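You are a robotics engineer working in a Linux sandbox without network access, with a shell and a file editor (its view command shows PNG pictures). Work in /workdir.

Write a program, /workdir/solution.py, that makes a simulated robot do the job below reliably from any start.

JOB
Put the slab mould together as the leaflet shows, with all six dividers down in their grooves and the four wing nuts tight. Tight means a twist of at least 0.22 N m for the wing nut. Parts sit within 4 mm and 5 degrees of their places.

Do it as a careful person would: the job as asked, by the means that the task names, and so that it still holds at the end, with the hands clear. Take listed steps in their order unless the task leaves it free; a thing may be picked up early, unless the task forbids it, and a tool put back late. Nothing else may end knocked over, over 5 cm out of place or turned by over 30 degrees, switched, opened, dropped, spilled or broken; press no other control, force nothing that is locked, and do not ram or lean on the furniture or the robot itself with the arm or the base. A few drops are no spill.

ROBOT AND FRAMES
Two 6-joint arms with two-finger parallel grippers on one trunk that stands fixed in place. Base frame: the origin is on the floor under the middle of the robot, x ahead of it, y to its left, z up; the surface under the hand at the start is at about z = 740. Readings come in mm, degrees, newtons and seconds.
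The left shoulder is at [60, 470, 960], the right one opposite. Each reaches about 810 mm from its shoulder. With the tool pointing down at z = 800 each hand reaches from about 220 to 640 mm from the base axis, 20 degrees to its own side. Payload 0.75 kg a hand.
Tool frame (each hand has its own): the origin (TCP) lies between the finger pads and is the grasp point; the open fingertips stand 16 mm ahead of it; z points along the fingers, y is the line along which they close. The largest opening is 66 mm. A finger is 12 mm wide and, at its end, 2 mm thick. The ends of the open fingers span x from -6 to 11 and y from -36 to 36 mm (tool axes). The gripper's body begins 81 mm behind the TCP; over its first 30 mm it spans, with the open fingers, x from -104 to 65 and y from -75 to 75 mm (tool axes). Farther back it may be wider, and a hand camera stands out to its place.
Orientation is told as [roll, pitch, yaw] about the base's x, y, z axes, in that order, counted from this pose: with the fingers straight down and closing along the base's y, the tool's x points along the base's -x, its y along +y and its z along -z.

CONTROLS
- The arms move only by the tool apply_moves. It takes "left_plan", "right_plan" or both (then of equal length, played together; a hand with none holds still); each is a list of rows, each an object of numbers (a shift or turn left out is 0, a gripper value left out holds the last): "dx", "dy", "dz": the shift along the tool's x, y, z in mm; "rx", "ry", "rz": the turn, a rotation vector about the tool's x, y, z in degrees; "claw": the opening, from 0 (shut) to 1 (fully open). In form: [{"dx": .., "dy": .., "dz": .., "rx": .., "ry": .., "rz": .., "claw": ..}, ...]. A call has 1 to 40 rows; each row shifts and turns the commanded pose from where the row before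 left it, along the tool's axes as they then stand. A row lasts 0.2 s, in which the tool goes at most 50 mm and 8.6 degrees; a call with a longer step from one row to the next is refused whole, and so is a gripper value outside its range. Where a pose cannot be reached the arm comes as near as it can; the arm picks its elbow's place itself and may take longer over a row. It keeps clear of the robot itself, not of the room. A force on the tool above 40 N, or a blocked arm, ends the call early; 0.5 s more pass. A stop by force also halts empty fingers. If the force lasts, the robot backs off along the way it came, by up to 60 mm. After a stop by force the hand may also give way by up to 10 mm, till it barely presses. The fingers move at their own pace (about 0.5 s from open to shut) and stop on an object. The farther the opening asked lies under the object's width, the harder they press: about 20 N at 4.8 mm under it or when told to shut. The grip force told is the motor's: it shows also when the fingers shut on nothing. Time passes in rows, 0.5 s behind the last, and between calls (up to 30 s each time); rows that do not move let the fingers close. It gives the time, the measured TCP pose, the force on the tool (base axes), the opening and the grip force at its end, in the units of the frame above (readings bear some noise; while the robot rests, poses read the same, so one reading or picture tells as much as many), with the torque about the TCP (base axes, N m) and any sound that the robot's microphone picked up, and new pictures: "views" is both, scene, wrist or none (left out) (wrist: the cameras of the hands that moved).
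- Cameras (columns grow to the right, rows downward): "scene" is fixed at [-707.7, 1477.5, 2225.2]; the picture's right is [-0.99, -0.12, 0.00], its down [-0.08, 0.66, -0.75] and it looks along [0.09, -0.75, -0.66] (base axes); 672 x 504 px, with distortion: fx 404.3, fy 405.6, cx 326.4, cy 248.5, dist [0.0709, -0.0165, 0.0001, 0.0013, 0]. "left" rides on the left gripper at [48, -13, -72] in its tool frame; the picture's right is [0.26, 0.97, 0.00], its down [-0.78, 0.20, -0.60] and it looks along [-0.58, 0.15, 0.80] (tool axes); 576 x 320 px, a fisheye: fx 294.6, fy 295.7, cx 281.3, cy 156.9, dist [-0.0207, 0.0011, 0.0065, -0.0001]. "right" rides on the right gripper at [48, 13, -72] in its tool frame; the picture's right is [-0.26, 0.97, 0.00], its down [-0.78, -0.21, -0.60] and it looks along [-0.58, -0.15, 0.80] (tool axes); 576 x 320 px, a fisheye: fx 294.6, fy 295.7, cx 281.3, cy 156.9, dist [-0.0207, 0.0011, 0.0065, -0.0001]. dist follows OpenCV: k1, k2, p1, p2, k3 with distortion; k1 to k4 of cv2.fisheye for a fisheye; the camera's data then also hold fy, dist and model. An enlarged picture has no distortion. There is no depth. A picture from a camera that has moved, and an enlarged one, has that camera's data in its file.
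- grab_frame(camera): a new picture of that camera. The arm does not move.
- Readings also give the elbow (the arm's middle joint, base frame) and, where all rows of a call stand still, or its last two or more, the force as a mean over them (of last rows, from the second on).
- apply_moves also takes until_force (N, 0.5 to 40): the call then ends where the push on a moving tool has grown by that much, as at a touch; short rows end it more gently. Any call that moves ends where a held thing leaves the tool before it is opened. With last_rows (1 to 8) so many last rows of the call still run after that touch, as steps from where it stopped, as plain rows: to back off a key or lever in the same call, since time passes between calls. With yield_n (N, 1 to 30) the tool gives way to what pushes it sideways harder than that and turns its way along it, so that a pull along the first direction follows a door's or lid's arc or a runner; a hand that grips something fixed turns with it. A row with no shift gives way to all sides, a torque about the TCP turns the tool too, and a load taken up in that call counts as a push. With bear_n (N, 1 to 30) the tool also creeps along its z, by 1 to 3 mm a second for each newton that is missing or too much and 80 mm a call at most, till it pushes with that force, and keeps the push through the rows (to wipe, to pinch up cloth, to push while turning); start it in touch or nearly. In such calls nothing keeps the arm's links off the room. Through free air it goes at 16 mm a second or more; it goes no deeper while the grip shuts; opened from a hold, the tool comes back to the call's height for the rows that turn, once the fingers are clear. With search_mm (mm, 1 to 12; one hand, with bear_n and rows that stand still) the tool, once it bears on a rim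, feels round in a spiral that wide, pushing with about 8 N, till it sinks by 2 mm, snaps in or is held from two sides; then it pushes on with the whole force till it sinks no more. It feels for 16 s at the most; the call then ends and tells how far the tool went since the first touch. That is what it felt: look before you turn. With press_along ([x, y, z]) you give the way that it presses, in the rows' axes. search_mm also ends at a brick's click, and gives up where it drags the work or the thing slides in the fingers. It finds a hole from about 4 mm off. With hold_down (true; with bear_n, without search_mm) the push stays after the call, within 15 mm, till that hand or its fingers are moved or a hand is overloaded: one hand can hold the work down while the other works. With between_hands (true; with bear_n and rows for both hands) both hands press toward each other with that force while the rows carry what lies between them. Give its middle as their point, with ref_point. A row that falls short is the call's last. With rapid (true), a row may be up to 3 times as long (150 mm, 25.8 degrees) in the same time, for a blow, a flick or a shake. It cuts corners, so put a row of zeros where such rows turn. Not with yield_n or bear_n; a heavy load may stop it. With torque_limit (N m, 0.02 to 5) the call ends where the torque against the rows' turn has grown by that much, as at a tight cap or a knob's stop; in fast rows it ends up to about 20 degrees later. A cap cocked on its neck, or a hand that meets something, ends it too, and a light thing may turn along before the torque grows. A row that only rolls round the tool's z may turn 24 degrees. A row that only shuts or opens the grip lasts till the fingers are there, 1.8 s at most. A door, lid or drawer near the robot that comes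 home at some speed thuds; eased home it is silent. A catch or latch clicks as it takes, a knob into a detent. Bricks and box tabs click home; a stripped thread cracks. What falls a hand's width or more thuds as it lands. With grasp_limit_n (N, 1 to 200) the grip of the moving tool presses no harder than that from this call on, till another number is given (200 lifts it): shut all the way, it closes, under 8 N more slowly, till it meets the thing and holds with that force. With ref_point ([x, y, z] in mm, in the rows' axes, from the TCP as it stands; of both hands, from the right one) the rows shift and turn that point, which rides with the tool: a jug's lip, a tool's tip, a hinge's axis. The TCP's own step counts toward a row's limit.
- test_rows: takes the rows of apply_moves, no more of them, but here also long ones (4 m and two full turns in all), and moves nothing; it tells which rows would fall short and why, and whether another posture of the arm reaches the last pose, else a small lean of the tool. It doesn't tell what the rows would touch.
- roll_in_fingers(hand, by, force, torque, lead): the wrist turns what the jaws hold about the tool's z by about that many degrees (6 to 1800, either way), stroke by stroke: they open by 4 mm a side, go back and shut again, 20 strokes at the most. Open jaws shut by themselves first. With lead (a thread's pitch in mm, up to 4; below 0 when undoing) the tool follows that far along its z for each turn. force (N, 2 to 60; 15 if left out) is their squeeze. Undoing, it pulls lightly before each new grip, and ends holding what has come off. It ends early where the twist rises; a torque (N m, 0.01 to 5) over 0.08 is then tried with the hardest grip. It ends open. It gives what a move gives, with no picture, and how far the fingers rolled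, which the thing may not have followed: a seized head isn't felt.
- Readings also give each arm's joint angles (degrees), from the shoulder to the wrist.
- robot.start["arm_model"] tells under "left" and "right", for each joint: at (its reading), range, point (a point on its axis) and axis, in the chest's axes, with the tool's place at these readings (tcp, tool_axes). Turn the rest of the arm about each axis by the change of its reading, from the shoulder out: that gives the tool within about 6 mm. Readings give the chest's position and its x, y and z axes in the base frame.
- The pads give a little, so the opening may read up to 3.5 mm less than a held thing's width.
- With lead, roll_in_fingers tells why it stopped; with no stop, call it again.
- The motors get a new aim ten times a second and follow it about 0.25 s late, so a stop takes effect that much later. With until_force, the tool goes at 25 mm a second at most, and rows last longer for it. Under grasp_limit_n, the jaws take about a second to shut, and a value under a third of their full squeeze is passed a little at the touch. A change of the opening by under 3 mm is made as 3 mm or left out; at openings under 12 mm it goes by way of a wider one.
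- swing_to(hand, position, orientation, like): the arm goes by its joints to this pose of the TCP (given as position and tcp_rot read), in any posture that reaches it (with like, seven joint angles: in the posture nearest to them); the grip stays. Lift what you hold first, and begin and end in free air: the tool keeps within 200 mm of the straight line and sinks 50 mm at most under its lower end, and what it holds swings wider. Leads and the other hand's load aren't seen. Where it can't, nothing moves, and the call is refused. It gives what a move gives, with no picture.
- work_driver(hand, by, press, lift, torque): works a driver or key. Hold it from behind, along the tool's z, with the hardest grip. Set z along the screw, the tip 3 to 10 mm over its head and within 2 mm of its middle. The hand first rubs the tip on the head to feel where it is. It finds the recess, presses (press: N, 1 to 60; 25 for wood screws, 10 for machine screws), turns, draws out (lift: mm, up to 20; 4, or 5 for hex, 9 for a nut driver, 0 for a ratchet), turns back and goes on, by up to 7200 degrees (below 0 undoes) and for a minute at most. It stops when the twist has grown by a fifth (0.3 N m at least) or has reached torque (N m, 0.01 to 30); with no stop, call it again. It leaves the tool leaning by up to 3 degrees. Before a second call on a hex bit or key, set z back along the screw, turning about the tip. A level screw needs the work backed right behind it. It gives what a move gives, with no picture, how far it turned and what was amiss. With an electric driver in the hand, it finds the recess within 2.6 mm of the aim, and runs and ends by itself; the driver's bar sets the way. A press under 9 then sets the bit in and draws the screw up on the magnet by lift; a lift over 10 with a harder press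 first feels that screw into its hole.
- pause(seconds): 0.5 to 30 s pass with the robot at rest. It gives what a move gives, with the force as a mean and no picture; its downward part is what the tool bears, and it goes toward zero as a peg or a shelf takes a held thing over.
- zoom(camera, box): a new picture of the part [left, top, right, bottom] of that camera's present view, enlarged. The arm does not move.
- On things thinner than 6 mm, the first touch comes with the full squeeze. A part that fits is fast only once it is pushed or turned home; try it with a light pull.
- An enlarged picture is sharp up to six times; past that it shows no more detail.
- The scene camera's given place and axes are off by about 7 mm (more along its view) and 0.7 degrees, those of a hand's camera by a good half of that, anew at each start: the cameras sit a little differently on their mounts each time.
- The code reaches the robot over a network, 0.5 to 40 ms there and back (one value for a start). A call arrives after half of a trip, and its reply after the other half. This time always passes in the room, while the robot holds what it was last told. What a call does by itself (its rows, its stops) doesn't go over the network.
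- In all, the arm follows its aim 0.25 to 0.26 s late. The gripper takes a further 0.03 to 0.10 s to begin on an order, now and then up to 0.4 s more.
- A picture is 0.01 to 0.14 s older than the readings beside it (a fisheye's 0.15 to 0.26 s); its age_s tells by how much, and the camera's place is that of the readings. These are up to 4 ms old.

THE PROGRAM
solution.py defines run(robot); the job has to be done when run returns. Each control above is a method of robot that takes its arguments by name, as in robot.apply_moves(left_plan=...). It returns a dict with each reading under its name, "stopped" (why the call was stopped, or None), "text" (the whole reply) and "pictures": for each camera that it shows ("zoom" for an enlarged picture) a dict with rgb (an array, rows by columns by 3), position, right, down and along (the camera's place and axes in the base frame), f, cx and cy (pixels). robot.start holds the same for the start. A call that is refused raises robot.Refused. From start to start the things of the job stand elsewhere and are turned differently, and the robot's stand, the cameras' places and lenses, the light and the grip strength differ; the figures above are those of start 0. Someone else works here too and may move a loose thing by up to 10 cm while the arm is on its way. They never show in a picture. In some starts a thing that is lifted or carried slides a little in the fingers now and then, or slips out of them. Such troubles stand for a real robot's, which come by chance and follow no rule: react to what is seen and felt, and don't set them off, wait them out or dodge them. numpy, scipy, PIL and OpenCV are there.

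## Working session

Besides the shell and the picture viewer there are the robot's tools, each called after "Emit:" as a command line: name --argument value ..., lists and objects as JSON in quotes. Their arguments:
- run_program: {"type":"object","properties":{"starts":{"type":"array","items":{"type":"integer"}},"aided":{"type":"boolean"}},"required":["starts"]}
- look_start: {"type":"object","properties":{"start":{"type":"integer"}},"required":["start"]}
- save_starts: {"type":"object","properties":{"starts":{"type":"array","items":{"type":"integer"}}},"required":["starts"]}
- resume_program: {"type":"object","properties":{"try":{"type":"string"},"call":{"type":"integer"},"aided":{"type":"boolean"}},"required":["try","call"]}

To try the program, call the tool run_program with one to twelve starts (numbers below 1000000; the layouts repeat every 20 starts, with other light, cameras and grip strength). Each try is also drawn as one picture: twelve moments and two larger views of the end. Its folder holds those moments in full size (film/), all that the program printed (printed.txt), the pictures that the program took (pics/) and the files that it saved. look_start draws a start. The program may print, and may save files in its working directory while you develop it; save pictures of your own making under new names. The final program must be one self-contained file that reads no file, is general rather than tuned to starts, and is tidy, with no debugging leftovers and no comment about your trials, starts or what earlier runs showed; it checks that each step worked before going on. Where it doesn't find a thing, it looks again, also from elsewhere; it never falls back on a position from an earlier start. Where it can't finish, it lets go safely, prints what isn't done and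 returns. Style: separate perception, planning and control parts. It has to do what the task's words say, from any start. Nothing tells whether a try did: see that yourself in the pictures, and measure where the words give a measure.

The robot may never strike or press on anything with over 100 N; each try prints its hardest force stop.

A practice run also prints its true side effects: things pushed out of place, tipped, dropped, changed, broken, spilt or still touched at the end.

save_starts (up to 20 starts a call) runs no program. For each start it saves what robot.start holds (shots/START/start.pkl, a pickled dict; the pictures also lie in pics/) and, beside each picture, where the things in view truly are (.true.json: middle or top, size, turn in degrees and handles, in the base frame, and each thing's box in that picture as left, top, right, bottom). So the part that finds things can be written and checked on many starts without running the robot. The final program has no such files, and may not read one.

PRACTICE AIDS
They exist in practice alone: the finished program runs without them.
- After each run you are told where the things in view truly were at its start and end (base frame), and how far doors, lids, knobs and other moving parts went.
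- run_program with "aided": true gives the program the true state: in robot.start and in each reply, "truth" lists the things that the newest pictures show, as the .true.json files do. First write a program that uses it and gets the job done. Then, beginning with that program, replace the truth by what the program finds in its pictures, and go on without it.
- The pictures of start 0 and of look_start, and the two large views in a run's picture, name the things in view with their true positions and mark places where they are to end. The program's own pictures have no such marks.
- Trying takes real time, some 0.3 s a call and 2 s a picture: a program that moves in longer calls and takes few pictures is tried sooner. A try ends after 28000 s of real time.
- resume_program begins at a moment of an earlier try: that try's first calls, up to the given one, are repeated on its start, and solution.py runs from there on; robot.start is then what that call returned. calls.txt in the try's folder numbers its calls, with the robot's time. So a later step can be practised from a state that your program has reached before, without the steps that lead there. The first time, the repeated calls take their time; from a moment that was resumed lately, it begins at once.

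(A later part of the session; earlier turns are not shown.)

```bash
cd /workdir; cat src/d_belief.py src/e_vision.py
```

```text
# ----------------------------------------------------------------------------
# Perception: what is believed about the things and the arms' errors
# ----------------------------------------------------------------------------

OFFSET_SPREAD = np.array([1.5, 1.5, 1.5, 3.0, 2.5, 3.0])
SAG_MEAN = np.zeros(4)
SAG_SPREAD = np.array([1.0, 1.0, 1.5, 1.5])
SLACK_SPREAD = np.array([0.3, 0.3, 0.3, 0.5, 0.5, 0.5])
MOUNT_SPREAD = (3.0, 3.0, 3.0, 0.4, 0.4, 0.4)


class Body:
    """A thing, its pose in its parent's frame (a body, a hand or None) and its rows in the state."""

    def __init__(self, kind, rows):
        self.kind, self.rows = kind, rows
        self.mesh = MESHES.get(kind)
        self.parent, self.local, self.known = None, np.eye(4), False


class Belief:
    """One Gaussian over the arms' joint errors, the cameras' mounts and all poses."""

    def __init__(self, start):
        self.arms = {hand: Arm(start, hand) for hand in HANDS}
        self.mean, self.cov = np.zeros(0), np.zeros((0, 0))
        self.bodies, self.rows, self.joints, self.gap = {}, {}, {}, {}
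        self.front, self.back = 200.0, 1000.0
        for hand in HANDS:
            self.rows[hand] = self._grow(np.r_[OFFSET_SPREAD, SAG_SPREAD, SLACK_SPREAD])
            self.mean[self.rows[hand][6:10]] = SAG_MEAN
            self.joints[hand] = self.arms[hand].read(start)
            mount = inv(read_pose(start, hand)) @ camera_pose(start["pictures"][hand])
            self.put(hand + " camera", "camera", hand, mount, MOUNT_SPREAD)
            self.put(hand + " palm", "palm", hand, np.eye(4), np.zeros(6))
        self.put("scene camera", "camera", None, camera_pose(start["pictures"]["scene"]), (7, 7, 12, 0.6, 0.6, 0.6))
        self.follow(start)

    def _grow(self, spread):
        rows = len(self.mean) + np.arange(len(spread))
        self.mean = np.r_[self.mean, np.zeros(len(spread))]
        self.cov = np.pad(self.cov, (0, len(spread)))
        self.cov[rows, rows] = np.square(spread)
        return rows

    def put(self, name, kind, parent, local, spread):
        """Start a body's estimate afresh."""
        if name not in self.bodies:
            self.bodies[name] = Body(kind, self._grow(np.zeros(6)))
        body = self.bodies[name]
        body.parent, body.local, body.known = parent, local, True
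        self.cov[body.rows, :] = self.cov[:, body.rows] = 0
        self.cov[body.rows, body.rows] = np.square(spread)

    def loosen(self, name, spread):
        """Allow for a motion of the body that was not seen."""
        rows = self.bodies[name].rows
        self.cov[rows, rows] += np.square(spread)

    def attach(self, name, parent):
        """Let the body ride with another parent from now on, where it is."""
        body = self.bodies[name]
        T, twist = self.frame(name)
        above, above_twist = self.frame(parent)
        change = np.eye(len(self.mean))
        change[body.rows] = np.linalg.solve(adjoint(T), twist - above_twist)
        self.cov = change @ self.cov @ change.T
        body.parent, body.local = parent, inv(above) @ T

    def follow(self, reply):
        """Take new readings: a joint that has moved has a new share of slack."""
        for hand in HANDS:
            q = self.arms[hand].read(reply)
            keep = np.exp(-np.abs(q - self.joints[hand]) / 6.0 - 0.002)
            rows = self.rows[hand][10:]
            self.mean[rows] *= keep
            self.cov[rows, :] *= keep[:, None]
            self.cov[:, rows] *= keep
            self.cov[rows, rows] += (1 - keep ** 2) * SLACK_SPREAD ** 2
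            self.joints[hand], self.gap[hand] = q, reply[hand + "_finger_gap"]
            for sign, kind in ((1, "finger+"), (-1, "finger-")):
                self.put(f"{hand} {kind}", kind, hand, shift(y=sign * self.gap[hand] / 2), (0, 0.1, 0, 0, 0, 0))

    def error_terms(self, hand, q):
        """How the joints' true angles depart from the readings q, per unit of the arm's rows."""
        load = self.arms[hand].load(q)
        sag = np.zeros((6, 4))
        sag[1:5] = np.diag([0.4 * load[0, 1] + 0.3 * load[1, 1] + 0.5 * load[2, 1],
                            0.4 * load[1, 2] + 0.6 * load[2, 2], 3 * load[2, 3], 3 * load[2, 4]])
        return np.c_[np.eye(6), sag, np.eye(6)]

    def true_joints(self, hand, q):
        return q + self.error_terms(hand, q) @ self.mean[self.rows[hand]]

    def readings_for(self, hand, T):
        """What the joints read when the tool truly has this pose; None beyond reach."""
        true = q = self.arms[hand].inverse(T)
        if true is not None:
            q = 2 * true - self.true_joints(hand, true)
        return q

    def frame(self, name, step=None):
        """World pose of a body or hand, and its twist per unit of each state; step: a trial change."""
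        twist = np.zeros((6, len(self.mean)))
        if name is None:
            return np.eye(4), twist
        if name in HANDS:
            rows, q = self.rows[name], self.joints[name]
            terms = self.error_terms(name, q)
            q = q + terms @ (self.mean[rows] + (0 if step is None else step[rows]))
            twist[:, rows] = self.arms[name].twists(q) @ terms
            return self.arms[name].forward(q), twist
        body = self.bodies[name]
        above, twist = self.frame(body.parent, step)
        T = above @ body.local
        if step is not None:
            T = T @ to_pose(step[body.rows])
        twist[:, body.rows] += adjoint(T)
        return T, twist

    def pose(self, name):
        if name is None:
            return np.eye(4)
        if name in HANDS:
            return self.arms[name].forward(self.true_joints(name, self.joints[name]))
        return self.pose(self.bodies[name].parent) @ self.bodies[name].local

    def doubt(self, name, other=None):
        """Standard deviations of a body's pose against another's, in its own axes."""
        T, twist = self.frame(name)
        J = np.linalg.solve(adjoint(T), twist - self.frame(other)[1])
        return np.sqrt(np.maximum(np.diag(J @ self.cov @ J.T), 0))

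    def commit(self, step, cov):
        self.mean += step
        self.cov = (cov + cov.T) / 2
        for body in self.bodies.values():
            body.local = body.local @ to_pose(step[body.rows])
            self.mean[body.rows] = 0

    def carrier(self, name):
        """The hand that a body rides with, if any."""
        while name is not None and name not in HANDS:
            name = self.bodies[name].parent
        return name

    def visible(self):
        return [name for name, body in self.bodies.items() if body.known and body.mesh is not None]


# ----------------------------------------------------------------------------
# Perception: fitting the meshes' edges to pictures
# ----------------------------------------------------------------------------

TABLE_TONE = tones(MATERIALS["table"][0])


def camera_pose(picture):
    u, _, vt = np.linalg.svd(np.c_[picture["right"], picture["down"], picture["along"]])
    T = shift(*picture["position"])
    T[:3, :3] = u @ vt
    return T


class View:
    """A picture with its lens."""

    def __init__(self, picture, camera):
        self.camera = camera + " camera"
        self.rgb = np.asarray(picture["rgb"])
        self.size = np.array(self.rgb.shape[1::-1])
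        self.focal = np.array([picture["f"], picture.get("fy", picture["f"])])
        self.centre = np.array([picture["cx"], picture["cy"]])
        self.model, self.dist = picture.get("model"), picture.get("dist")
        self.level = max(np.percentile(self.rgb[::4, ::4, 1], 75), 4.0)
        self.tones = tones(self.rgb, max(0.08 * self.level, 4.0))

    def project(self, points):
        """Pixels of points that are given in the camera's frame."""
        xy, z, k = points[..., :2], points[..., 2:], self.dist
        if self.model == "fisheye":
            r = norm(xy)[..., None] + 1e-9
            t = np.minimum(np.arctan2(r, z), 1.5)
            flat = xy / r * t * (1 + t ** 2 * (k[0] + t ** 2 * (k[1] + t ** 2 * (k[2] + t ** 2 * k[3]))))
        else:
            flat = xy / np.maximum(z, 1e-3)
            if k is not None:
                r2 = np.minimum((flat ** 2).sum(-1, keepdims=True), 2.0)
                x, y = flat[..., :1], flat[..., 1:]
                flat = flat * (1 + r2 * (k[0] + r2 * (k[1] + r2 * k[4]))) + np.concatenate(
                    [2 * k[2] * x * y + k[3] * (r2 + 2 * x * x), k[2] * (r2 + 2 * y * y) + 2 * k[3] * x * y], -1)
        return flat * self.focal + self.centre

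    def inside(self, pixels, border=2):
        return ((pixels > border) & (pixels < self.size - 1 - border)).all(-1)

    def read(self, pixels, image=None):
        """The picture's tones at these pixels (rows by columns by 2)."""
        return cv2.remap(self.tones if image is None else image, pixels.astype(np.float32), None,
                         cv2.INTER_LINEAR, borderMode=cv2.BORDER_REPLICATE)


def cast(origin, rays, placed):
    """Distance to, expected tone of and index of the first of the placed (mesh, pose) on each ray."""
    depth = np.full(len(rays), 1e5)
    tone = np.tile(TABLE_TONE, (len(rays), 1))
    owner = np.full(len(rays), -1)
    for index, (mesh, T) in enumerate(placed):
        eye, local = (origin - T[:3, 3]) @ T[:3, :3], rays @ T[:3, :3]
        with np.errstate(divide="ignore", invalid="ignore"):
            t0, t1 = (mesh.low - eye) / local, (mesh.high - eye) / local
        enter, leave = np.minimum(t0, t1).max(1), np.maximum(t0, t1).min(1)
        near = np.flatnonzero((enter <= leave) & (leave > 0) & (enter < depth))
        facing = np.flatnonzero(((mesh.tris[:, 0] - eye) * mesh.normals).sum(1) < -1e-6)
        if not len(near) or not len(facing):
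            continue
        tris, normals, local = mesh.tris[facing] - eye, mesh.normals[facing], local[near]
        hit = np.ones((len(near), len(facing)), bool)
        for k in range(3):
            hit &= local @ np.cross(tris[:, k], tris[:, (k + 1) % 3]).T <= 0
        distance = np.where(hit, (tris[:, 0] * normals).sum(1) / np.minimum(local @ normals.T, -1e-9), 1e6)
        first = distance.argmin(1)
        distance = distance[np.arange(len(near)), first]
        nearer = distance < depth[near]
        near, first = near[nearer], facing[first[nearer]]
        depth[near], owner[near] = distance[nearer], index
        tone[near] = mesh.tri_look[first, :3]
        tone[near, 0] -= mesh.tri_look[first, 3] * (1 - np.clip(mesh.normals[first] @ T[2, :3], 0, 1))
    return depth, tone, owner


class Edges:
    """Points on the edges that a view should show, with the contrast expected across each."""

    def __init__(self, view, frames, meshes, sought, spacing):
        camera, camera_twist = frames[view.camera]
        back, origin = inv(camera), camera[:3, 3]
        rows = [np.zeros((0, 9))]
        for index, name in enumerate(meshes):
            if name not in sought:
                continue
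            T, s = back @ frames[name][0], meshes[name].samples
            sight = s[:, :3] - inv(T)[:3, 3]
            s = s[np.minimum((sight * s[:, 6:9]).sum(1), (sight * s[:, 9:12]).sum(1)) < 0]
            points, along = apply(T, s[:, :3]), s[:, 3:6] @ T[:3, :3].T
            pixels = view.project(points)
            pitch = norm(view.project(points + 0.1 * along) - pixels) * 10 + 1e-6
            every = 2.0 ** np.clip(np.round(np.log2(spacing / pitch)), 0, 6)
            keep = view.inside(pixels, 4) & (points[:, 2] > 15) & (s[:, 14] % every == 0) & (pitch > 0.15)
            rows.append(np.c_[points, along, s[:, 12], index * 1000 + s[:, 13], np.full(len(s), index)][keep])
        rows = np.concatenate(rows)
        points = rows[:, :3]
        pixels = view.project(points)
        slope = np.stack([view.project(points + d) - pixels for d in 0.01 * np.eye(3)], -1) * 100
        tangent = unit(np.einsum("nij,nj->ni", slope, rows[:, 3:6]))
        normal = np.c_[-tangent[:, 1], tangent[:, 0]]
        gradient = np.einsum("ni,nij->nj", normal, slope) @ camera[:3, :3].T
        world = apply(camera, points)
        pixel_step = gradient / (gradient ** 2).sum(1, keepdims=True)
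        rays = unit(world - origin + np.array([-2.2, -0.15, 0.15, 2.2])[:, None, None] * pixel_step)
        placed = [(mesh, frames[name][0]) for name, mesh in meshes.items()]
        depth, tone, owner = cast(origin, rays.reshape(-1, 3), placed)
        depth, tone, owner = depth.reshape(4, -1), tone.reshape(4, -1, 3), owner.reshape(4, -1)
        contrast = tone[2] - tone[1]
        keep = ((depth[1:3].max(0) > norm(world - origin) - 0.6) & (owner[1:3] == rows[:, 8]).any(0)
                & (norm(contrast) > 0.13) & (norm(tone[0] - tone[1]) < 0.12) & (norm(tone[3] - tone[2]) < 0.12))
        names = np.array(list(meshes))
        self.view, self.name, self.edge = view, names[rows[keep, 8].astype(int)], rows[keep, 7].astype(int)
        self.pixels, self.normal, self.tangent = pixels[keep], normal[keep], tangent[keep]
        self.world, self.contrast, self.scale = world[keep], contrast[keep], norm(gradient[keep])
        self.blur = rows[keep, 6] * self.scale
        screw = np.c_[gradient, np.cross(world, gradient)][keep]
        self.jacobian = np.zeros((len(screw), camera_twist.shape[1]))
        for name in set(self.name):
            self.jacobian[self.name == name] = screw[self.name == name] @ (frames[name][1] - camera_twist)

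    def peaks(self, reach, count):
        """Offsets along the normals, and strengths, of the best edges of the expected kind."""
        if not len(self.pixels):
            return np.zeros((0, count)), np.zeros((0, count))
        steps = np.arange(-reach - 3, reach + 4)
        line = self.pixels[:, None] + steps[:, None] * self.normal[:, None]
        profile = sum(self.view.read(line + k * self.tangent[:, None]) for k in (-1.6, 0, 1.6)) / 3
        slope = ndimage.gaussian_filter1d(profile, 0.9, axis=1, order=1) * 3.0
        answer = np.einsum("nkc,nc->nk", slope, unit(self.contrast))
        before, here, after = answer[:, :-2], answer[:, 1:-1], answer[:, 2:]
        agreement = np.clip(here / (norm(slope[:, 1:-1]) + 1e-6), 0, 1)
        enough = 0.3 * norm(self.contrast)[:, None]
        strength = np.where((here > before) & (here >= after) & (here > 0.04) & self.view.inside(line[:, 1:-1]),
                            agreement ** 2 * here ** 2 / (here ** 2 + enough ** 2), 0)
        offset = steps[1:-1] + 0.5 * (after - before) / np.maximum(2 * here - before - after, 1e-6)
        best = np.argsort(-strength, 1)[:, :count]
        return np.take_along_axis(offset, best, 1).clip(-reach - 3, reach + 3), np.take_along_axis(strength, best, 1)

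    def weights(self):
        """Points on one edge share its bias, so many of them count for little more than a few."""
        _, which, counts = np.unique(self.edge, return_inverse=True, return_counts=True)
        return 1 / (0.4 ** 2 + counts[which] * (0.1 ** 2 + self.blur ** 2))


def pull(offsets, strengths, predicted, width):
    """Where the peaks within about a width draw each point, and how surely."""
    w = strengths * np.exp(-0.5 * ((offsets - predicted[..., None]) / width[..., None]) ** 2)
    total = w.sum(-1)
    return (w * offsets).sum(-1) / (total + 1e-9), total / (total + 0.15), w.max(-1)


def align(A, start, offsets, strengths, weights, blur, reach, tries):
    """Find z near zero (unit prior) so that A (z - start) meets the peaks. Gives z and the points' weights."""
    u, s, vt = np.linalg.svd(A, full_matrices=False)
    basis = vt[s > 0.02].T
    B, here = (A @ basis).astype(np.float32), A @ start
    offsets, strengths = (offsets + here[:, None]).astype(np.float32), strengths.astype(np.float32)
    size = basis.shape[1]
    z = np.random.default_rng(0).normal(size=(tries, size)) * np.linspace(0.3, 1.2, tries)[:, None]
    z[0] = start @ basis
    final = np.hypot(0.8, blur).astype(np.float32)
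    width = max(reach / (5.0 if tries > 1 else 3.0), 1.0)
    for stage in range(14):
        widths = np.maximum(width, final)
        target, sure, best = pull(offsets, strengths, z @ B.T, widths)
        if stage >= 3 and len(z) > 3:
            order = np.argsort(-(best.sum(1) - 0.5 * (z ** 2).sum(1)))[:max(3, len(z) * 2 // 3)]
            z, target, sure = z[order], target[order], sure[order]
        w = sure * weights / (1 + weights * 4 * (widths - final) ** 2)
        H = (w[:, None, :].astype(np.float32) * B.T) @ B + np.eye(size)
        z = np.linalg.solve(H, ((w * target) @ B)[..., None])[..., 0]
        width *= 0.75
    best = pull(offsets, strengths, z @ B.T, final)[2]
    k = np.argmax(best.sum(1) - 0.5 * (z ** 2).sum(1))
    return basis @ z[k], w[k], pull(offsets, strengths, B @ z[k], 1.5 * final)[2]


class Fit:
    """The change of the belief that best explains some views, and how well each body then shows."""

    def __init__(self, belief, views, sought=None, tries=60):
        self.belief = belief
        meshes = {name: belief.bodies[name].mesh for name in belief.visible()}
        sought = set(meshes if sought is None else sought)
        values, vectors = np.linalg.eigh(belief.cov)
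        root = vectors[:, values > 1e-10] * np.sqrt(values[values > 1e-10])
        z = np.zeros(root.shape[1])
        self.step, self.cov, self.seen, self.surprise, self.score = root @ z, belief.cov, {}, 0.0, 0.0
        reach = None
        for stage in range(5):
            frames = {name: belief.frame(name, root @ z) for name in [*meshes, *(v.camera for v in views)]}
            self.edges = [Edges(view, frames, meshes, sought, 6.0 if stage else 9.0) for view in views]
            A = np.concatenate([e.jacobian for e in self.edges]) @ root
            if len(A) < 8:
                return
            wide = stage == 0 or reach > 12
            if stage == 0:
                reach = int(np.clip(2.5 * np.percentile(norm(A), 90), 5, 60))
            else:
                reach = max(4, reach // 3)
            offsets, strengths = (np.concatenate(x) for x in zip(*(e.peaks(reach, 3 + reach // 10)
                                                                   for e in self.edges)))
            found, w, match = align(A, z, offsets, strengths, np.concatenate([e.weights() for e in self.edges]),
                                    np.concatenate([e.blur for e in self.edges]), reach,
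                                    tries if stage == 0 and reach > 5 else 1)
            moved, z = np.percentile(np.abs(A @ (found - z)), 95), found
            if moved < 1.0 and not wide:
                break
        self.step, self.surprise, self.match, self.score = root @ z, z @ z, match, match.sum()
        self.cov = root @ np.linalg.solve(np.eye(len(z)) + (A.T * w) @ A, root.T)
        names = np.concatenate([e.name for e in self.edges])
        self.seen = {name: (int((names == name).sum()), float((match[names == name] > 0.25).mean()))
                     for name in set(names)}

    def commit(self):
        self.belief.commit(self.step, self.cov)
```

```bash
cd /workdir; cat src/k_plan.py src/l_grips.py src/m_drive.py src/n_hands.py
```

```text
# ----------------------------------------------------------------------------
# Planning: reach, clearance and routes
# ----------------------------------------------------------------------------

STRETCH_LIMIT = 598.0
ROBOT_FRONT, ROBOT_TOP = 205.0, 845.0


def box_points(low, high, pitch):
    """Points over the faces of a box."""
    grid = np.array(list(itertools.product(*(np.linspace(a, b, int((b - a) / pitch) + 2) for a, b in zip(low, high)))))
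    return grid[(np.isclose(grid, low) | np.isclose(grid, high)).any(1)]


def finger_points():
    sections, points = np.array(FINGER)[::-1], []
    for z in (17.0, 12, 6, 0, -7, -14, -21, -28, -38, -48, -58):
        x0, x1, y0, y1 = (np.interp(z, sections[:, 0], column) for column in sections[:, 1:].T)
        points += [(x, y, z) for x in np.linspace(x0, x1, 3 if z > -20 else 4) for y in (y0, y1)]
    return np.array(points)


FINGER_POINTS = finger_points()
PALM_POINTS = np.concatenate([box_points(*np.transpose(box), 26) for box in PALM])


def hand_points(gap):
    finger = FINGER_POINTS + (0, gap / 2, 0)
    return np.r_[finger, finger * (1, -1, 1), PALM_POINTS]


def body_points(mesh, pitch=16):
    return np.concatenate([box_points(low, high, pitch) for low, high in mesh.solids])


class Room:
    """What stands in the way, as boxes."""

    def __init__(self, belief, leave=()):
        names = [name for name in belief.visible() if name not in leave and belief.carrier(name) is None]
        placed = [(inv(belief.pose(name)), box) for name in names for box in belief.bodies[name].mesh.solids]
        self.turns = np.array([T[:3, :3] for T, _ in placed])
        self.shifts = np.array([T[:3, 3] - box.mean(0) for T, box in placed])
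        self.halves = np.array([(box[1] - box[0]) / 2 for _, box in placed])
        self.centres = -np.einsum("nji,nj->ni", self.turns, self.shifts)
        self.tops = self.centres[:, 2] + (np.abs(self.turns[:, :, 2]) * self.halves).sum(1)
        self.back = belief.back

    def clearance(self, points, table=True):
        """The least distance from these points to anything; below zero inside it."""
        x, z = points[:, 0], points[:, 2]
        least = min(np.maximum(x - ROBOT_FRONT, z - ROBOT_TOP).min(), (self.back + 0.4 * (z - TABLE_Z) - x).min(), 40.0)
        if table:
            least = min(least, z.min() - TABLE_Z)
        points = points[z < self.tops.max() + 40]
        if len(points):
            near = norm(np.maximum(np.abs(self.centres - (points.min(0) + points.max(0)) / 2)
                                   - np.ptp(points, axis=0) / 2, 0)) < norm(self.halves) + 40
            if near.any():
                d = np.abs(points @ self.turns[near].transpose(0, 2, 1) + self.shifts[near, None]) - self.halves[near, None]
                least = min(least, (norm(np.maximum(d, 0)) + np.minimum(d.max(-1), 0)).min())
        return least


def ease(belief, hand, T):
    """How well a pose lies within the arm's reach and ranges (mm or degrees); below zero outside."""
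    arm = belief.arms[hand]
    spare = STRETCH_LIMIT - arm.stretch(T)
    if spare < 0:
        return spare
    q = belief.readings_for(hand, T)
    return min(spare, 2 * (np.minimum(q - arm.low, arm.high - q).min() - 4), 2 * (q[4] - 12), 2 * (60 - q[1]) + 10)


def pulled_in(arm, T, limit=601.0):
    """The pose itself, or the nearest one at that height with the wrist within reach."""
    wrist = T[:3, 3] - arm.tool * T[:3, 2] - arm.shoulder
    allowed = np.sqrt(max(limit ** 2 - wrist[2] ** 2, 0))
    return shift(*-unit(wrist[:2]) * max(norm(wrist[:2]) - allowed, 0)) @ T


def route(belief, hand, start, end, points, floor):
    """Readings from start to the pose end that keep the hand's points above the height floor on the way."""
    arm = belief.arms[hand]

    def lifted(T, share=1.0):
        return pulled_in(arm, shift(z=share * max(floor - apply(T, points)[:, 2].min(), 0)) @ T)

    begin = arm.forward(belief.true_joints(hand, start))
    ends = [arm.inverse(lifted(T)) for T in (begin, end)]
    poses = [lifted(begin, share) for share in (0.33, 0.67)]
    poses += [lifted(arm.forward(q)) for q in np.linspace(*ends, int(np.abs(ends[1] - ends[0]).max() / 5) + 2)]
    poses += [lifted(end, share) for share in (0.67, 0.33, 0)]
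    return unwound([start] + [belief.readings_for(hand, T) for T in poses])


def unwound(path):
    path = np.array(path)
    path[:, 5] = np.unwrap(path[:, 5], period=360)
    return path
# ----------------------------------------------------------------------------
# Planning: where the parts go and how they are held
# ----------------------------------------------------------------------------

PAD = np.array([3.0, 0.0, 11.0])
MOULD_TOP = BASE_SIZE[2] + HEIGHT
OPENING = {"side": 38.0, "end": 30.0, "long": 22.0, "short": 22.0}
GRIP_DEPTH = {"side": 19.0, "end": 15.0, "long": 13.0, "short": 13.0}

# Each seat: the kind of part, its pose on the base, and the seats whose grooves hold it.
SEATS = {
    "side -": ("side", planar(0, -STUD_V, BASE_SIZE[2], 0), ()),
    "side +": ("side", planar(0, STUD_V, BASE_SIZE[2], 180), ()),
    "end -": ("end", planar(-END_U, 0, BASE_SIZE[2], -90), ("side -", "side +")),
    "end +": ("end", planar(END_U, 0, BASE_SIZE[2], 90), ("side -", "side +")),
    **{f"long {k}": ("long", planar(0, v, BASE_SIZE[2], 0), ("end -", "end +")) for k, v in enumerate((-LONG_V, LONG_V))},
    **{f"short {k}": ("short", planar(u, 0, BASE_SIZE[2], 90), ("side -", "side +")) for k, u in enumerate(SHORT_U)},
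}


def seat_pose(belief, seat, filled):
    """A seat in the world, following the grooves of the walls as they really stand."""
    kind, local, walls = SEATS[seat]
    base = belief.pose("base")
    if not walls:
        return base @ local
    misses = []
    for wall in walls:
        nominal = SEATS[wall][1]
        groove = nominal[:3, 3] + ((local[:3, 3] - nominal[:3, 3]) @ nominal[:3, 0]) * nominal[:3, 0] + HEIGHT * UP
        misses.append(apply(inv(base @ local) @ belief.pose(filled[wall]) @ inv(nominal), groove))
    middle, span = (misses[0] + misses[1]) / 2, misses[1] - misses[0]
    return base @ local @ planar(middle[0], middle[1], 0, np.arctan(span[1] / span[0]) / RAD)


def seat_turns(kind):
    """A divider fits either way round."""
    return (np.eye(4), rot_z(180)) if kind in ("long", "short") else (np.eye(4),)


def entry_height(kind):
    """How far above its seat a part first meets the studs or grooves."""
    return STUD_TOP - BASE_SIZE[2] if kind == "side" else HEIGHT


def plate_grip(kind, along, heading, lean):
    """The tool's pose in the part's frame."""
    return tool_pose((along, 0, HEIGHT - GRIP_DEPTH[kind]), heading, lean) @ shift(*-PAD)


def grip_choices(kind):
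    """Grips (strain, along, heading, lean), the mildest first."""
    places = {"side": (0, 8, 16), "end": (0, 12, 45, 55), "long": (0, 8, 42, 50, 88), "short": (0, 12, 46, 56)}[kind]
    choices = [(0.4 * abs(lean) + 0.012 * lean ** 2 + 0.45 * abs(along), along, heading, lean)
               for along in {sign * x for x in places for sign in (-1, 1)}
               for heading in (0, 180) for lean in range(-32, 37, 4)]
    return sorted(choices)


def access(belief, room, hand, T, gap, rises):
    """How unhandy it is to work at a pose and at these heights above it; inf where it can't be done."""
    spare = min(ease(belief, hand, shift(z=rise) @ T) for rise in rises)
    if spare < 0:
        return np.inf
    clear = room.clearance(apply(T, hand_points(gap)))
    return np.inf if clear < 2.5 else 0.7 * max(22 - spare, 0) + 2 * max(6 - clear, 0)


def grip_costs(belief, hand, name, pose, rises, gap):
    """The cost of each grip choice for a part at a pose."""
    kind, room = belief.bodies[name].kind, Room(belief, [name])
    return np.array([access(belief, room, hand, pose @ plate_grip(kind, *grip), gap, rises)
                     for _, *grip in grip_choices(kind)])


def plan_carry(belief, name, seat):
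    """The best way for one hand to take a part and seat it: (cost, hand, grip, turn)."""
    kind, plans = belief.bodies[name].kind, []
    choices = grip_choices(kind)
    strain = np.array([choice[0] for choice in choices])
    for hand in HANDS:
        take = grip_costs(belief, hand, name, belief.pose(name), (0, 45), OPENING[kind])
        if np.isinf(take).all():
            continue
        for turn in seat_turns(kind):
            cost = strain + take + grip_costs(belief, hand, name, seat @ turn, (0, entry_height(kind) + 12),
                                              THICKNESS[kind] + 10)
            plans.append((cost.min(), hand, choices[cost.argmin()][1:], turn))
    return min(plans, key=lambda plan: plan[0], default=(np.inf,))


def base_spots(belief, obstacles):
    """Poses for the base, best first, that bring all four studs within upright reach."""
    now = belief.pose("base")
    half = np.array(BASE_SIZE[:2]) / 2
    shoulders = np.array([belief.arms[hand].shoulder[:2] for hand in HANDS])
    centres = np.stack(np.meshgrid(np.arange(340, 560, 5.0), now[1, 3] + np.arange(-100, 101, 5.0)), -1).reshape(-1, 2)
    spots = []
    for yaw in yaw_of(now) + wrap(np.arange(75, 106, 5) - yaw_of(now), 180):
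        R = rot_z(yaw)[:2, :2]
        d = np.abs((obstacles - centres[:, None]) @ R) - half
        clear = (norm(np.maximum(d, 0)) + np.minimum(d.max(-1), 0)).min(1)
        studs = centres[:, None] + np.array(STUDS) @ R.T
        far = norm(studs[:, :, None] - shoulders).min(2).max(1)
        near_edge = centres[:, 0] - np.abs(R[0]) @ half
        overhang = belief.front - near_edge
        cost = (np.maximum(overhang + 12, 0) + 0.5 * np.maximum(far - 555, 0) + 3 * np.maximum(far - 582, 0)
                + 0.6 * np.maximum(28 - clear, 0) + 3 * np.maximum(14 - clear, 0) + 0.15 * abs(wrap(yaw - 90, 180))
                + 0.06 * centres[:, 0] + 0.03 * np.abs(centres[:, 1] - 30))
        good = (clear > 7) & (far < 590) & (overhang < 60) & (near_edge > ROBOT_FRONT + 45)
        spots += [(cost[k], planar(*centres[k], TABLE_Z, yaw)) for k in np.flatnonzero(good)]
    return [T for _, T in sorted(spots, key=lambda spot: spot[0])]
# ----------------------------------------------------------------------------
# Control: moving the hands in the believed world
# ----------------------------------------------------------------------------

PLAY = np.array([0.26, 0.55, 0.36, 0.06, 0.04, 0.24])
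ROW_KEYS = ("dx", "dy", "dz", "rx", "ry", "rz")


class Trouble(Exception):
    """A step that did not work."""


class Driver:
    """Keeps each arm's aim ahead of its goal by the droop and friction that the readings show."""

    def __init__(self, robot, belief):
        self.robot, self.belief, self.reply = robot, belief, robot.start
        self.goal = {hand: belief.joints[hand].copy() for hand in HANDS}
        self.lead = {hand: np.zeros(6) for hand in HANDS}
        self.drag = {hand: np.zeros(6) for hand in HANDS}
        self.aim = {hand: read_pose(robot.start, hand) for hand in HANDS}

    def note(self, reply):
        self.reply = reply
        self.belief.follow(reply)
        return reply

    def anchor(self, hand):
        """Give the arm an absolute aim, so that the one kept here is the robot's own."""
        position, turn = self.reply[hand + "_position"], self.reply[hand + "_tcp_rot"]
        self.aim[hand] = read_pose(self.reply, hand)
        q = self.belief.joints[hand]
        self.note(self.robot.swing_to(hand=hand, position=list(position), orientation=list(turn),
                                      like=list(self.reply[hand + "_joint angles"])))
        self.goal[hand], self.lead[hand] = self.belief.joints[hand].copy(), q - self.belief.joints[hand]

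    def intended(self, hand):
        """Where the hand would be if nothing held it back."""
        return self.belief.arms[hand].forward(self.belief.true_joints(hand, self.goal[hand]))

    def line(self, hand, *poses):
        """Readings along straight lines from the intended pose through these poses."""
        path, start = [self.goal[hand]], self.intended(hand)
        for end in poses:
            step = to_vector(inv(start) @ end)
            count = int(max(norm(step[:3]) / 12, norm(step[3:]) / 4)) + 1
            for k in range(1, count + 1):
                q = self.belief.readings_for(hand, blend(start, end, k / count))
                if q is None:
                    raise Trouble(f"the {hand} hand can't reach far enough")
                q[5] = path[-1][5] + wrap(q[5] - path[-1][5])
                path.append(q)
            start = end

    def timing(self, paths, speed, turn):
        """The readings wanted in each row, easing in and out."""
        spans = {}
        for hand, path in paths.items():
            poses = [self.belief.arms[hand].forward(q) for q in path]
            steps = np.array([to_vector(inv(A) @ B) for A, B in zip(poses, poses[1:])])
            spans[hand] = np.r_[0, np.cumsum(np.maximum(norm(steps[:, :3]) / speed, norm(steps[:, 3:]) / turn) + 1e-9)]
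        longest = max(span[-1] for span in spans.values())
        count = int(np.ceil(longest + min(longest, 1.4)))
        pace = np.minimum(np.minimum(np.arange(1, count + 1) * 0.6, np.arange(count, 0, -1) * 0.45), 1)
        share = np.cumsum(pace) / pace.sum()
        return {hand: np.array([np.interp(share * spans[hand][-1], spans[hand], joint) for joint in path.T]).T
                for hand, path in paths.items()}

    def move(self, paths, speed=36.0, turn=7.0, **how):
        return self.play(self.timing(paths, speed, turn), **how)

    def play(self, goals, claws=None, rest=2, touching=False, push=None, **options):
        """Send one row for each goal. push: hand -> force that it is to exert through these rows."""
        claws = claws or {}
        count = max([len(rows) for rows in goals.values()] + [0]) + rest
        plans, rapid = {}, False
        for hand in {*goals, *claws}:
            arm, rows = self.belief.arms[hand], []
            for q in goals.get(hand, []):
                drag = np.clip(self.drag[hand] + (q - self.goal[hand]) / 0.04, -1, 1)
                self.lead[hand] = self.lead[hand] + PLAY * (drag - self.drag[hand])
                self.goal[hand], self.drag[hand] = q, drag
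                T = arm.forward(q + self.lead[hand] + arm.yielding(q, (push or {}).get(hand)))
                step = to_vector(inv(self.aim[hand]) @ T)
                rapid |= norm(step[:3]) > 49.5 or norm(step[3:]) > 8.5
                rows.append(dict(zip(ROW_KEYS, map(float, step))))
                self.aim[hand] = T
            rows += [{"dx": 0.0} for _ in range(count - len(rows))]
            if hand in claws:
                rows[0]["claw"] = float(np.clip(claws[hand] / MAX_GAP, 0, 1))
            plans[hand + "_plan"] = rows
        if rapid:
            options["rapid"] = True
        for first in range(0, count, 40):
            reply = self.note(self.robot.apply_moves(**{key: rows[first:first + 40] for key, rows in plans.items()},
                                                     **options))
            if reply["stopped"] or "out of reach" in reply["text"]:
                for hand in goals:
                    self.aim[hand], self.goal[hand] = read_pose(reply, hand), self.belief.joints[hand].copy()
                    self.lead[hand], self.drag[hand] = np.zeros(6), np.zeros(6)
                return False
        if not touching:
            for hand in goals:
                self.lead[hand] = self.lead[hand] + self.goal[hand] - self.belief.joints[hand]
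                self.goal[hand] = self.belief.joints[hand].copy()
        return True

    def go(self, hand, *poses, claw=None, **how):
        return self.move({hand: self.line(hand, *poses)}, claws=None if claw is None else {hand: claw}, **how)

    def grip(self, hand, opening, rest=4):
        self.play({}, {hand: opening}, rest)
        return self.belief.gap[hand]
# ----------------------------------------------------------------------------
# Control: looking, travelling and settling
# ----------------------------------------------------------------------------

class Hands(Driver):
    """The driver with eyes."""

    def view(self, camera):
        return View(self.robot.grab_frame(camera=camera)["pictures"][camera], camera)

    def close_up(self, wide, point, radius):
        """An enlarged view of what lies within a radius of a point."""
        camera = wide.camera.split()[0]
        local = apply(inv(self.belief.pose(wide.camera)), point)
        half = np.clip(radius * wide.focal[0] / norm(local), 48, wide.size[1] / 2 - 1)
        centre = np.clip(wide.project(local), half, wide.size - 1 - half)
        box = [float(x) for x in (*(centre - half), *(centre + half))]
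        return View(self.robot.zoom(camera=camera, box=box)["pictures"]["zoom"], camera)

    def look(self, hand, *close_ups):
        """Update the belief from a hand's picture, then from close-ups (point, radius)."""
        wide = self.view(hand)
        fit = Fit(self.belief, [wide])
        fit.commit()
        if close_ups:
            Fit(self.belief, [self.close_up(wide, *spot) for spot in close_ups]).commit()
        return fit

    def load_of(self, hand):
        return [name for name, body in self.belief.bodies.items() if body.parent == hand and body.kind in LOOSE]

    def outline(self, hand):
        """Points on the hand and on what it holds, in the tool's frame."""
        bodies = [self.belief.bodies[name] for name in self.load_of(hand)]
        return np.concatenate([hand_points(self.belief.gap[hand])]
                              + [apply(body.local, body_points(body.mesh)) for body in bodies])

    def travel(self, targets, claws=None):
        """Take hands over everything on the table to new poses."""
        floor = Room(self.belief).tops.max() + 14
        paths = {}
        for hand, T in targets.items():
            if ease(self.belief, hand, T) < -5:
                raise Trouble(f"a place is out of the {hand} hand's reach")
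            paths[hand] = route(self.belief, hand, self.goal[hand], T, self.outline(hand), floor)
        gentle = any(self.load_of(hand) for hand in targets)
        if not self.move(paths, speed=28.0 if gentle else 36.0, claws=claws):
            raise Trouble("an arm was stopped on its way")

    def park(self, *hands):
        targets = {hand: tool_pose((290, self.belief.arms[hand].shoulder[1], 960), 0) for hand in hands}
        targets = {hand: T for hand, T in targets.items() if norm((T - self.belief.pose(hand))[:3, 3]) > 30}
        if targets:
            self.travel(targets, {hand: MAX_GAP for hand in targets if not self.load_of(hand)})

    def miss(self, hand, T):
        """The shift and turn, in world axes, that would take the hand to a pose."""
        now = self.belief.pose(hand)
        return np.r_[(T - now)[:3, 3], now[:3, :3] @ to_vector(inv(now) @ T)[3:]]

    def settle(self, hand, T, within=1.0, tries=4, upright=1.5):
        """Nudge the hand till it reads as being at a pose. upright: the slack in height."""
        for _ in range(tries):
            miss = self.miss(hand, T)
            if norm(miss[:2]) < within and abs(miss[2]) < upright and norm(miss[3:]) < 0.6 * within:
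                return True
            self.go(hand, T, rest=1)
        return False
```

```bash
cd /workdir; cat dev/x0.py dev/x3.py dev/harness.py dev/dbg.py dev/lib.py dev/logs.py dev/build.py dev/mont.py
```

```text
_commit=Fit.commit
def _dbg_commit(self):
    _commit(self)
    if 'REC' in globals() and DRAW:
        for i,e in enumerate(self.edges):
            v=e.view; cv2.imwrite(f'o{REC.n:04d}_{i}.jpg',overlay(self.belief,v,1.5 if v.dist is not None else 1),[1,88])
DRAW=True
Fit.commit=_dbg_commit
def boot(robot,cls=None):
    global B,D
    B=Belief(robot.start); D=(cls or Hands)(robot,B)
    seed_from_truth(B,robot.start['truth'])
    for h in HANDS:
        v=View(robot.start['pictures'][h],h); Fit(B,[v],[h+' finger+',h+' finger-']).commit()
        Fit(B,[v],tries=200).commit()
    for h in HANDS: D.anchor(h)
    B.back=apply(B.pose('base'),MESHES['base'].tris.reshape(-1,3))[:,0].max()+15
    return B,D
def say(h,tag=''):
    l=D.reply; print(f'#{REC.n}',tag,h[0],'p',B.pose(h)[:3,3],'lag',(D.intended(h)-B.pose(h))[:3,3],'F',l.get(h+'_mean force',l[h+'_ft_force']),'gap',l[h+'_finger_gap'],l[h+'_grasp_force'])
def true_of(h,kind,near):
    c=[t for t in D.robot.grab_frame(camera=h).get('truth',[]) if kind in t['name']]
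    if not c: return None
    t=min(c,key=lambda t:norm(np.array(t['centre'])-near)); return t['centre'],t['yaw'],t['tilt']
def pull_base(T):
    P=apply(B.pose('base'),[(u,v,STUD_TOP-26) for u,v in STUDS]); k=np.argsort(P[:,0])[:2]; k=k[np.argsort(-P[k,1])]
    def grips(Tb): 
        P=apply(Tb,[(u,v,STUD_TOP-26) for u,v in STUDS]); G={}
        for h,i in zip(HANDS,k):
            d=P[i]-B.arms[h].shoulder; G[h]=tool_pose(P[i],np.degrees(np.arctan2(d[1],d[0]))*.7,15)@shift(*-PAD)
        return G
    G=grips(B.pose('base')); D.travel({h:shift(z=55)@G[h] for h in HANDS},{h:40 for h in HANDS})
    for h in HANDS: D.look(h)
    G=grips(B.pose('base')); D.move({h:D.line(h,G[h]) for h in HANDS})
    for h in HANDS: D.settle(h,G[h],1.5)
    D.play({},{h:0 for h in HANDS},4); G=grips(T)
    D.move({h:D.line(h,G[h]) for h in HANDS},speed=8,touching=True)
    D.play({},{h:40 for h in HANDS},3); D.move({h:D.line(h,shift(z=70)@D.intended(h)) for h in HANDS})
    B.put('base','base',None,T,(5,5,0,0,0,2))
    for h in HANDS: D.look(h)
def ends_of(name,seat):
    a=LENGTH[B.bodies[name].kind]/2
    return apply(inv(seat)@B.pose(name),[(-a,0,0),(a,0,0)])-[(-a,0,0),(a,0,0)]
def rep(h,name,seat,tag):
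    say(h,tag); print('      ends',ends_of(name,seat).ravel(),'inhand',to_vector(G0@B.bodies[name].local) if B.bodies[name].parent==h else '','doubt',B.doubt(name,'base'))
def carry(name,sn,filled):
    global G0
    kind=B.bodies[name].kind
    plan=plan_carry(B,name,seat_pose(B,sn,filled)); print('==',name,sn,plan[:3])
    if np.isinf(plan[0]): return
    _,h,grip,turn=plan; G=G0=plate_grip(kind,*grip); D.park(OTHER[h])
    D.travel({h:shift(z=45)@B.pose(name)@G},{h:OPENING[kind]}); D.look(h)
    T=B.pose(name)@G; D.go(h,shift(z=28)@T); D.settle(h,shift(z=28)@T,2,upright=4); D.go(h,T); D.settle(h,T,1.2); D.look(h)
    D.grip(h,0); say(h,'grip'); B.attach(name,h); B.loosen(name,(.7,.7,.7,1,.7,.7))
    D.go(h,shift(z=30)@D.intended(h),speed=12)
    spot=lambda:(apply(B.pose(h),(10,0,35)),60)
    D.look(h); rep(h,name,B.pose(name),'lifted')
    seat=lambda:seat_pose(B,sn,filled)@turn
    at=lambda z,y=0,yaw=0:seat()@planar(0,y,z,yaw)@inv(B.bodies[name].local)
    E=entry_height(kind)
    D.travel({h:at(E+14)}); B.loosen(name,(.5,0,.5,0,1,0)); D.look(h); rep(h,name,seat(),'over')
    for k in range(5):
        D.go(h,at(E+5)); D.settle(h,at(E+5),1,2); B.loosen(name,(.3,0,.3,0,.5,0)); D.look(h,spot()); D.settle(h,at(E+5),1,2); rep(h,name,seat(),'hover')
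        print('      true',true_of(h,kind,apply(B.pose(name),(0,0,25))),apply(B.pose(name),(0,0,25)),yaw_of(B.pose(name)))
        n=20; rows=[B.readings_for(h,at(E+3-10*(i+1)/n,(1+1.5*i/n)*np.sin(i*np.pi/2)*(i<n-1),.5*np.sin(i*np.pi/3)*(i<n-2))) for i in range(n)]
        D.play({h:rows},touching=True); B.loosen(name,(1,.1,1,.3,2,.3)); B.loosen('base',(.5,.5,0,0,0,.2)); D.look(h); rep(h,name,seat(),'pressed')
        if ends_of(name,seat())[:,2].max()<E-3: break
    else: raise Trouble('no')
    D.go(h,at(-3),speed=6,touching=True); B.loosen(name,(1,.1,1,.3,2,.3)); B.loosen('base',(.5,.5,0,0,0,.2)); D.look(h); rep(h,name,seat(),'down')
    D.grip(h,THICKNESS[kind]+10,3); say(h,'open')
    D.go(h,shift(z=60)@B.pose(h),speed=15); B.put(name,kind,'base',SEATS[sn][1]@turn,(.7,.7,1,.5,.5,.3)); B.loosen('base',(.5,.5,0,0,0,.2))
    D.grip(h,66,2); f=D.look(h); rep(h,name,seat(),'left'); print('      seen',f.seen.get(name))
    filled[sn]=name
def run(robot):
    boot(robot); B.front=195
    for h,sg in (('left',1),('right',-1)):
        for p,hd,ln in (((330,300*sg,930),20*sg,-10),((350,200*sg,920),-60*sg,0),((380,170*sg,900),80*sg,5)):
            D.travel({h:tool_pose(p,hd,ln)}); D.look(h)
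    obs=np.concatenate([apply(B.pose(n),box_points(*B.bodies[n].mesh.solids[0],8))[:,:2] for n in ('wall holder','divider holder')])
    T=base_spots(B,obs)[0]; print('base to',T[:2,3],yaw_of(T)); pull_base(T); print('base at',B.pose('base')[:2,3],yaw_of(B.pose('base')))
    filled={}
    for name,sn in (('side 2','side +'),('side 3','side -'),('end 0','end -'),('end 1','end +'),('long 0','long 0'),('long 1','long 1'),('short 2','short 3'),('short 3','short 2'),('short 4','short 1'),('short 5','short 0')):
        carry(name,sn,filled)

# ---- DEV HARNESS ----
import pickle, time, traceback
np.set_printoptions(suppress=True,precision=2,linewidth=200)
class Rec:
    def __init__(s,robot):
        s._r=robot; s.start=robot.start; s.Refused=robot.Refused; s.log=[('start',{},s.pack(robot.start))]; s.n=0
    def pack(s,rep):
        rep=dict(rep); rep['pictures']={k:{**p,'rgb':cv2.imencode('.png',np.ascontiguousarray(p['rgb']))[1]} for k,p in rep.get('pictures',{}).items()}
        return rep
    def __getattr__(s,name):
        def f(**kw):
            try: rep=getattr(s._r,name)(**kw)
            except s._r.Refused as e:
                print('REFUSED',name,e); s.log.append((name,kw,str(e))); raise
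            s.n+=1; s.log.append((name,kw,s.pack(rep)))
            ex=[x for x in rep['text'].split('\n') if not x.startswith(('left_','right_','time_s','chest','pictures','truth')) and 'joints allow' not in x]
            if (ex or rep.get('stopped')) and name not in('zoom','grab_frame'): print(f'  #{s.n} {name}:',rep.get('stopped'),ex)
            return rep
        return f
    def save(s): pickle.dump(s.log,open('log.pkl','wb'))
_run=run
def run(robot):
    global REC
    REC=Rec(robot)
    try: _run(REC)
    except Exception: print(traceback.format_exc())
    finally: REC.save()
np.set_printoptions(suppress=True,precision=2,linewidth=170)
def overlay(belief,view,scale=2,gamma=1.0,sought=None,spacing=3):
    meshes={n:belief.bodies[n].mesh for n in belief.visible()}
    frames={n:belief.frame(n) for n in [*meshes,view.camera]}
    e=Edges(view,frames,meshes,set(meshes if sought is None else sought),spacing)
    im=view.rgb[...,::-1].astype('f4')*min(6,max(1,130/view.level))
    im=cv2.resize((255*(np.clip(im,0,255)/255)**gamma).astype('u1'),None,fx=scale,fy=scale,interpolation=cv2.INTER_CUBIC)
    if len(e.pixels):
        o,s=e.peaks(4,2); m=pull(o,s,np.zeros(len(o)),1.5*np.hypot(.8,e.blur))[2]
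        for p,k in zip(e.pixels,m):
            x,y=np.round((p+.5)*scale-.5).astype(int); im[y:y+2-(scale<1.5),x:x+2-(scale<1.5)]=(0,200,0) if k>.25 else (0,0,255)
    return im
def truth_of(folder):
    import json
    th={}
    for f in glob.glob(folder+'/pics/*.true.json'):
        for t in json.load(open(f))['things']: th[(t['name'],tuple(t['centre']))]=t
    return list(th.values())
def seed_from_truth(b,things,spread=(1,1,0,0,0,.6)):
    get=lambda n:[t for t in things if t['name']==n]
    t=get('slab mould base')[0]; b.put('base','base',None,planar(*t['centre'][:2],TABLE_Z,t['yaw']),spread)
    s=sorted(get('mould side'),key=lambda t:t['centre'][1])[0]
    b.put('wall holder','wall holder',None,planar(*s['centre'][:2],TABLE_Z,s['yaw'])@shift(0,-20,0),spread)
    s=sorted(get('long divider'),key=lambda t:t['centre'][1])[0]
    b.put('divider holder','divider holder',None,planar(*s['centre'][:2],TABLE_Z,s['yaw'])@shift(0,-60,0),spread)
    for holder,slots in (('wall holder',WALL_SLOTS),('divider holder',DIVIDER_SLOTS)):
        for i,(k,x,y) in enumerate(slots): b.put(f'{k} {i}',k,holder,shift(x,y,HOLDER_FLOOR),(.5,.5,0,.5,0,.2))
def ortho(belief,view,T,xs,ys,res):
    X,Y=np.meshgrid(np.arange(xs[0],xs[1],res),np.arange(ys[1],ys[0],-res))
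    px=view.project(apply(inv(belief.pose(view.camera))@T,np.stack([X,Y,0*X],-1)))
    im=cv2.remap(view.rgb[...,::-1],px.astype('f4'),None,cv2.INTER_CUBIC)
    st=10 if res>.09 else 5
    for x in range(int(np.ceil(xs[0]/st))*st,int(xs[1]),st):
        u=int(round((x-xs[0])/res)); cv2.line(im,(u,0),(u,6),(0,0,255),1)
        if x%(2*st)==0: cv2.putText(im,str(x),(u-10,18),0,.35,(0,0,255),1)
    for y in range(int(np.ceil(ys[0]/st))*st,int(ys[1]),st):
        v=int(round((ys[1]-y)/res)); cv2.line(im,(0,v),(6,v),(0,0,255),1)
        if y%(2*st)==0: cv2.putText(im,str(y),(8,v+4),0,.35,(0,0,255),1)
    return im
import glob,os,pickle,sys,time
def source(upto='z'):
    return ''.join(open(f).read() for f in sorted(glob.glob('/workdir/src/*.py')) if os.path.basename(f)[0]<=upto)
open('/tmp/libsrc.py','w').write(source())
exec(compile(source(),'/tmp/libsrc.py','exec'))
exec(open('/workdir/dev/dbg.py').read())
from mont import mont
import sys; sys.path.insert(0,'/workdir/dev')
from lib import *
def load(run):
    log=pickle.load(open(glob.glob(f'/workdir/runs/{run}*/log.pkl')[0],'rb'))
    return log
def unpack(rep):
    rep=dict(rep); rep['pictures']={k:{**p,'rgb':cv2.imdecode(p['rgb'],1)} for k,p in rep['pictures'].items()}; return rep
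def aims(log):
    st=log[0][2]; arms={h:Arm(st,h) for h in HANDS}; aim={h:read_pose(st,h) for h in HANDS}
    for n,(name,kw,rep) in enumerate(log):
        if isinstance(rep,str): continue
        if name=='swing_to':
            h=kw['hand']; aim[h]=read_pose({h+'_position':kw['position'],h+'_tcp_rot':kw['orientation']},h)
        if name=='apply_moves':
            for h in HANDS:
                if h+'_plan' in kw:
                    tr=[]
                    for r in kw[h+'_plan']:
                        aim[h]=aim[h]@to_pose([r.get(k,0) for k in ROW_KEYS]); tr.append(arms[h].inverse(aim[h]))
                    yield n,h,arms[h],tr,arms[h].read(rep),rep
                    if rep['stopped']: aim[h]=read_pose(rep,h)
import sys,glob
src='\n\n'.join(open(f).read().strip('\n')+'\n' for f in sorted(glob.glob('/workdir/src/*.py')))
if sys.argv[1:]!=['final']:
    src+='\n\n'+open('/workdir/dev/dbg.py').read()+''.join(open(f).read() for f in sys.argv[1:])+open('/workdir/dev/harness.py').read()
compile(src,'solution.py','exec')
open('/workdir/solution.py','w').write(src); print(len(src.split('\n')),'lines')
import sys,cv2,numpy as np,os
def mont(files,out,cols=2,scale=1.0):
    ims=[]
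    for f in files:
        im=cv2.imread(f) if isinstance(f,str) else f
        if scale!=1: im=cv2.resize(im,None,fx=scale,fy=scale,interpolation=cv2.INTER_CUBIC if scale>1 else cv2.INTER_AREA)
        if isinstance(f,str): cv2.putText(im,os.path.basename(f),(3,14),0,0.45,(0,255,255),1)
        ims.append(im)
    h=max(i.shape[0] for i in ims); w=max(i.shape[1] for i in ims)
    rows=(len(ims)+cols-1)//cols
    M=np.zeros((rows*h,cols*w,3),np.uint8)
    for k,im in enumerate(ims): M[k//cols*h:k//cols*h+im.shape[0],k%cols*w:k%cols*w+im.shape[1]]=im
    cv2.imwrite(out,M)
if __name__=='__main__':
    mont(sys.argv[4:],sys.argv[1],int(sys.argv[2]),float(sys.argv[3]))
```

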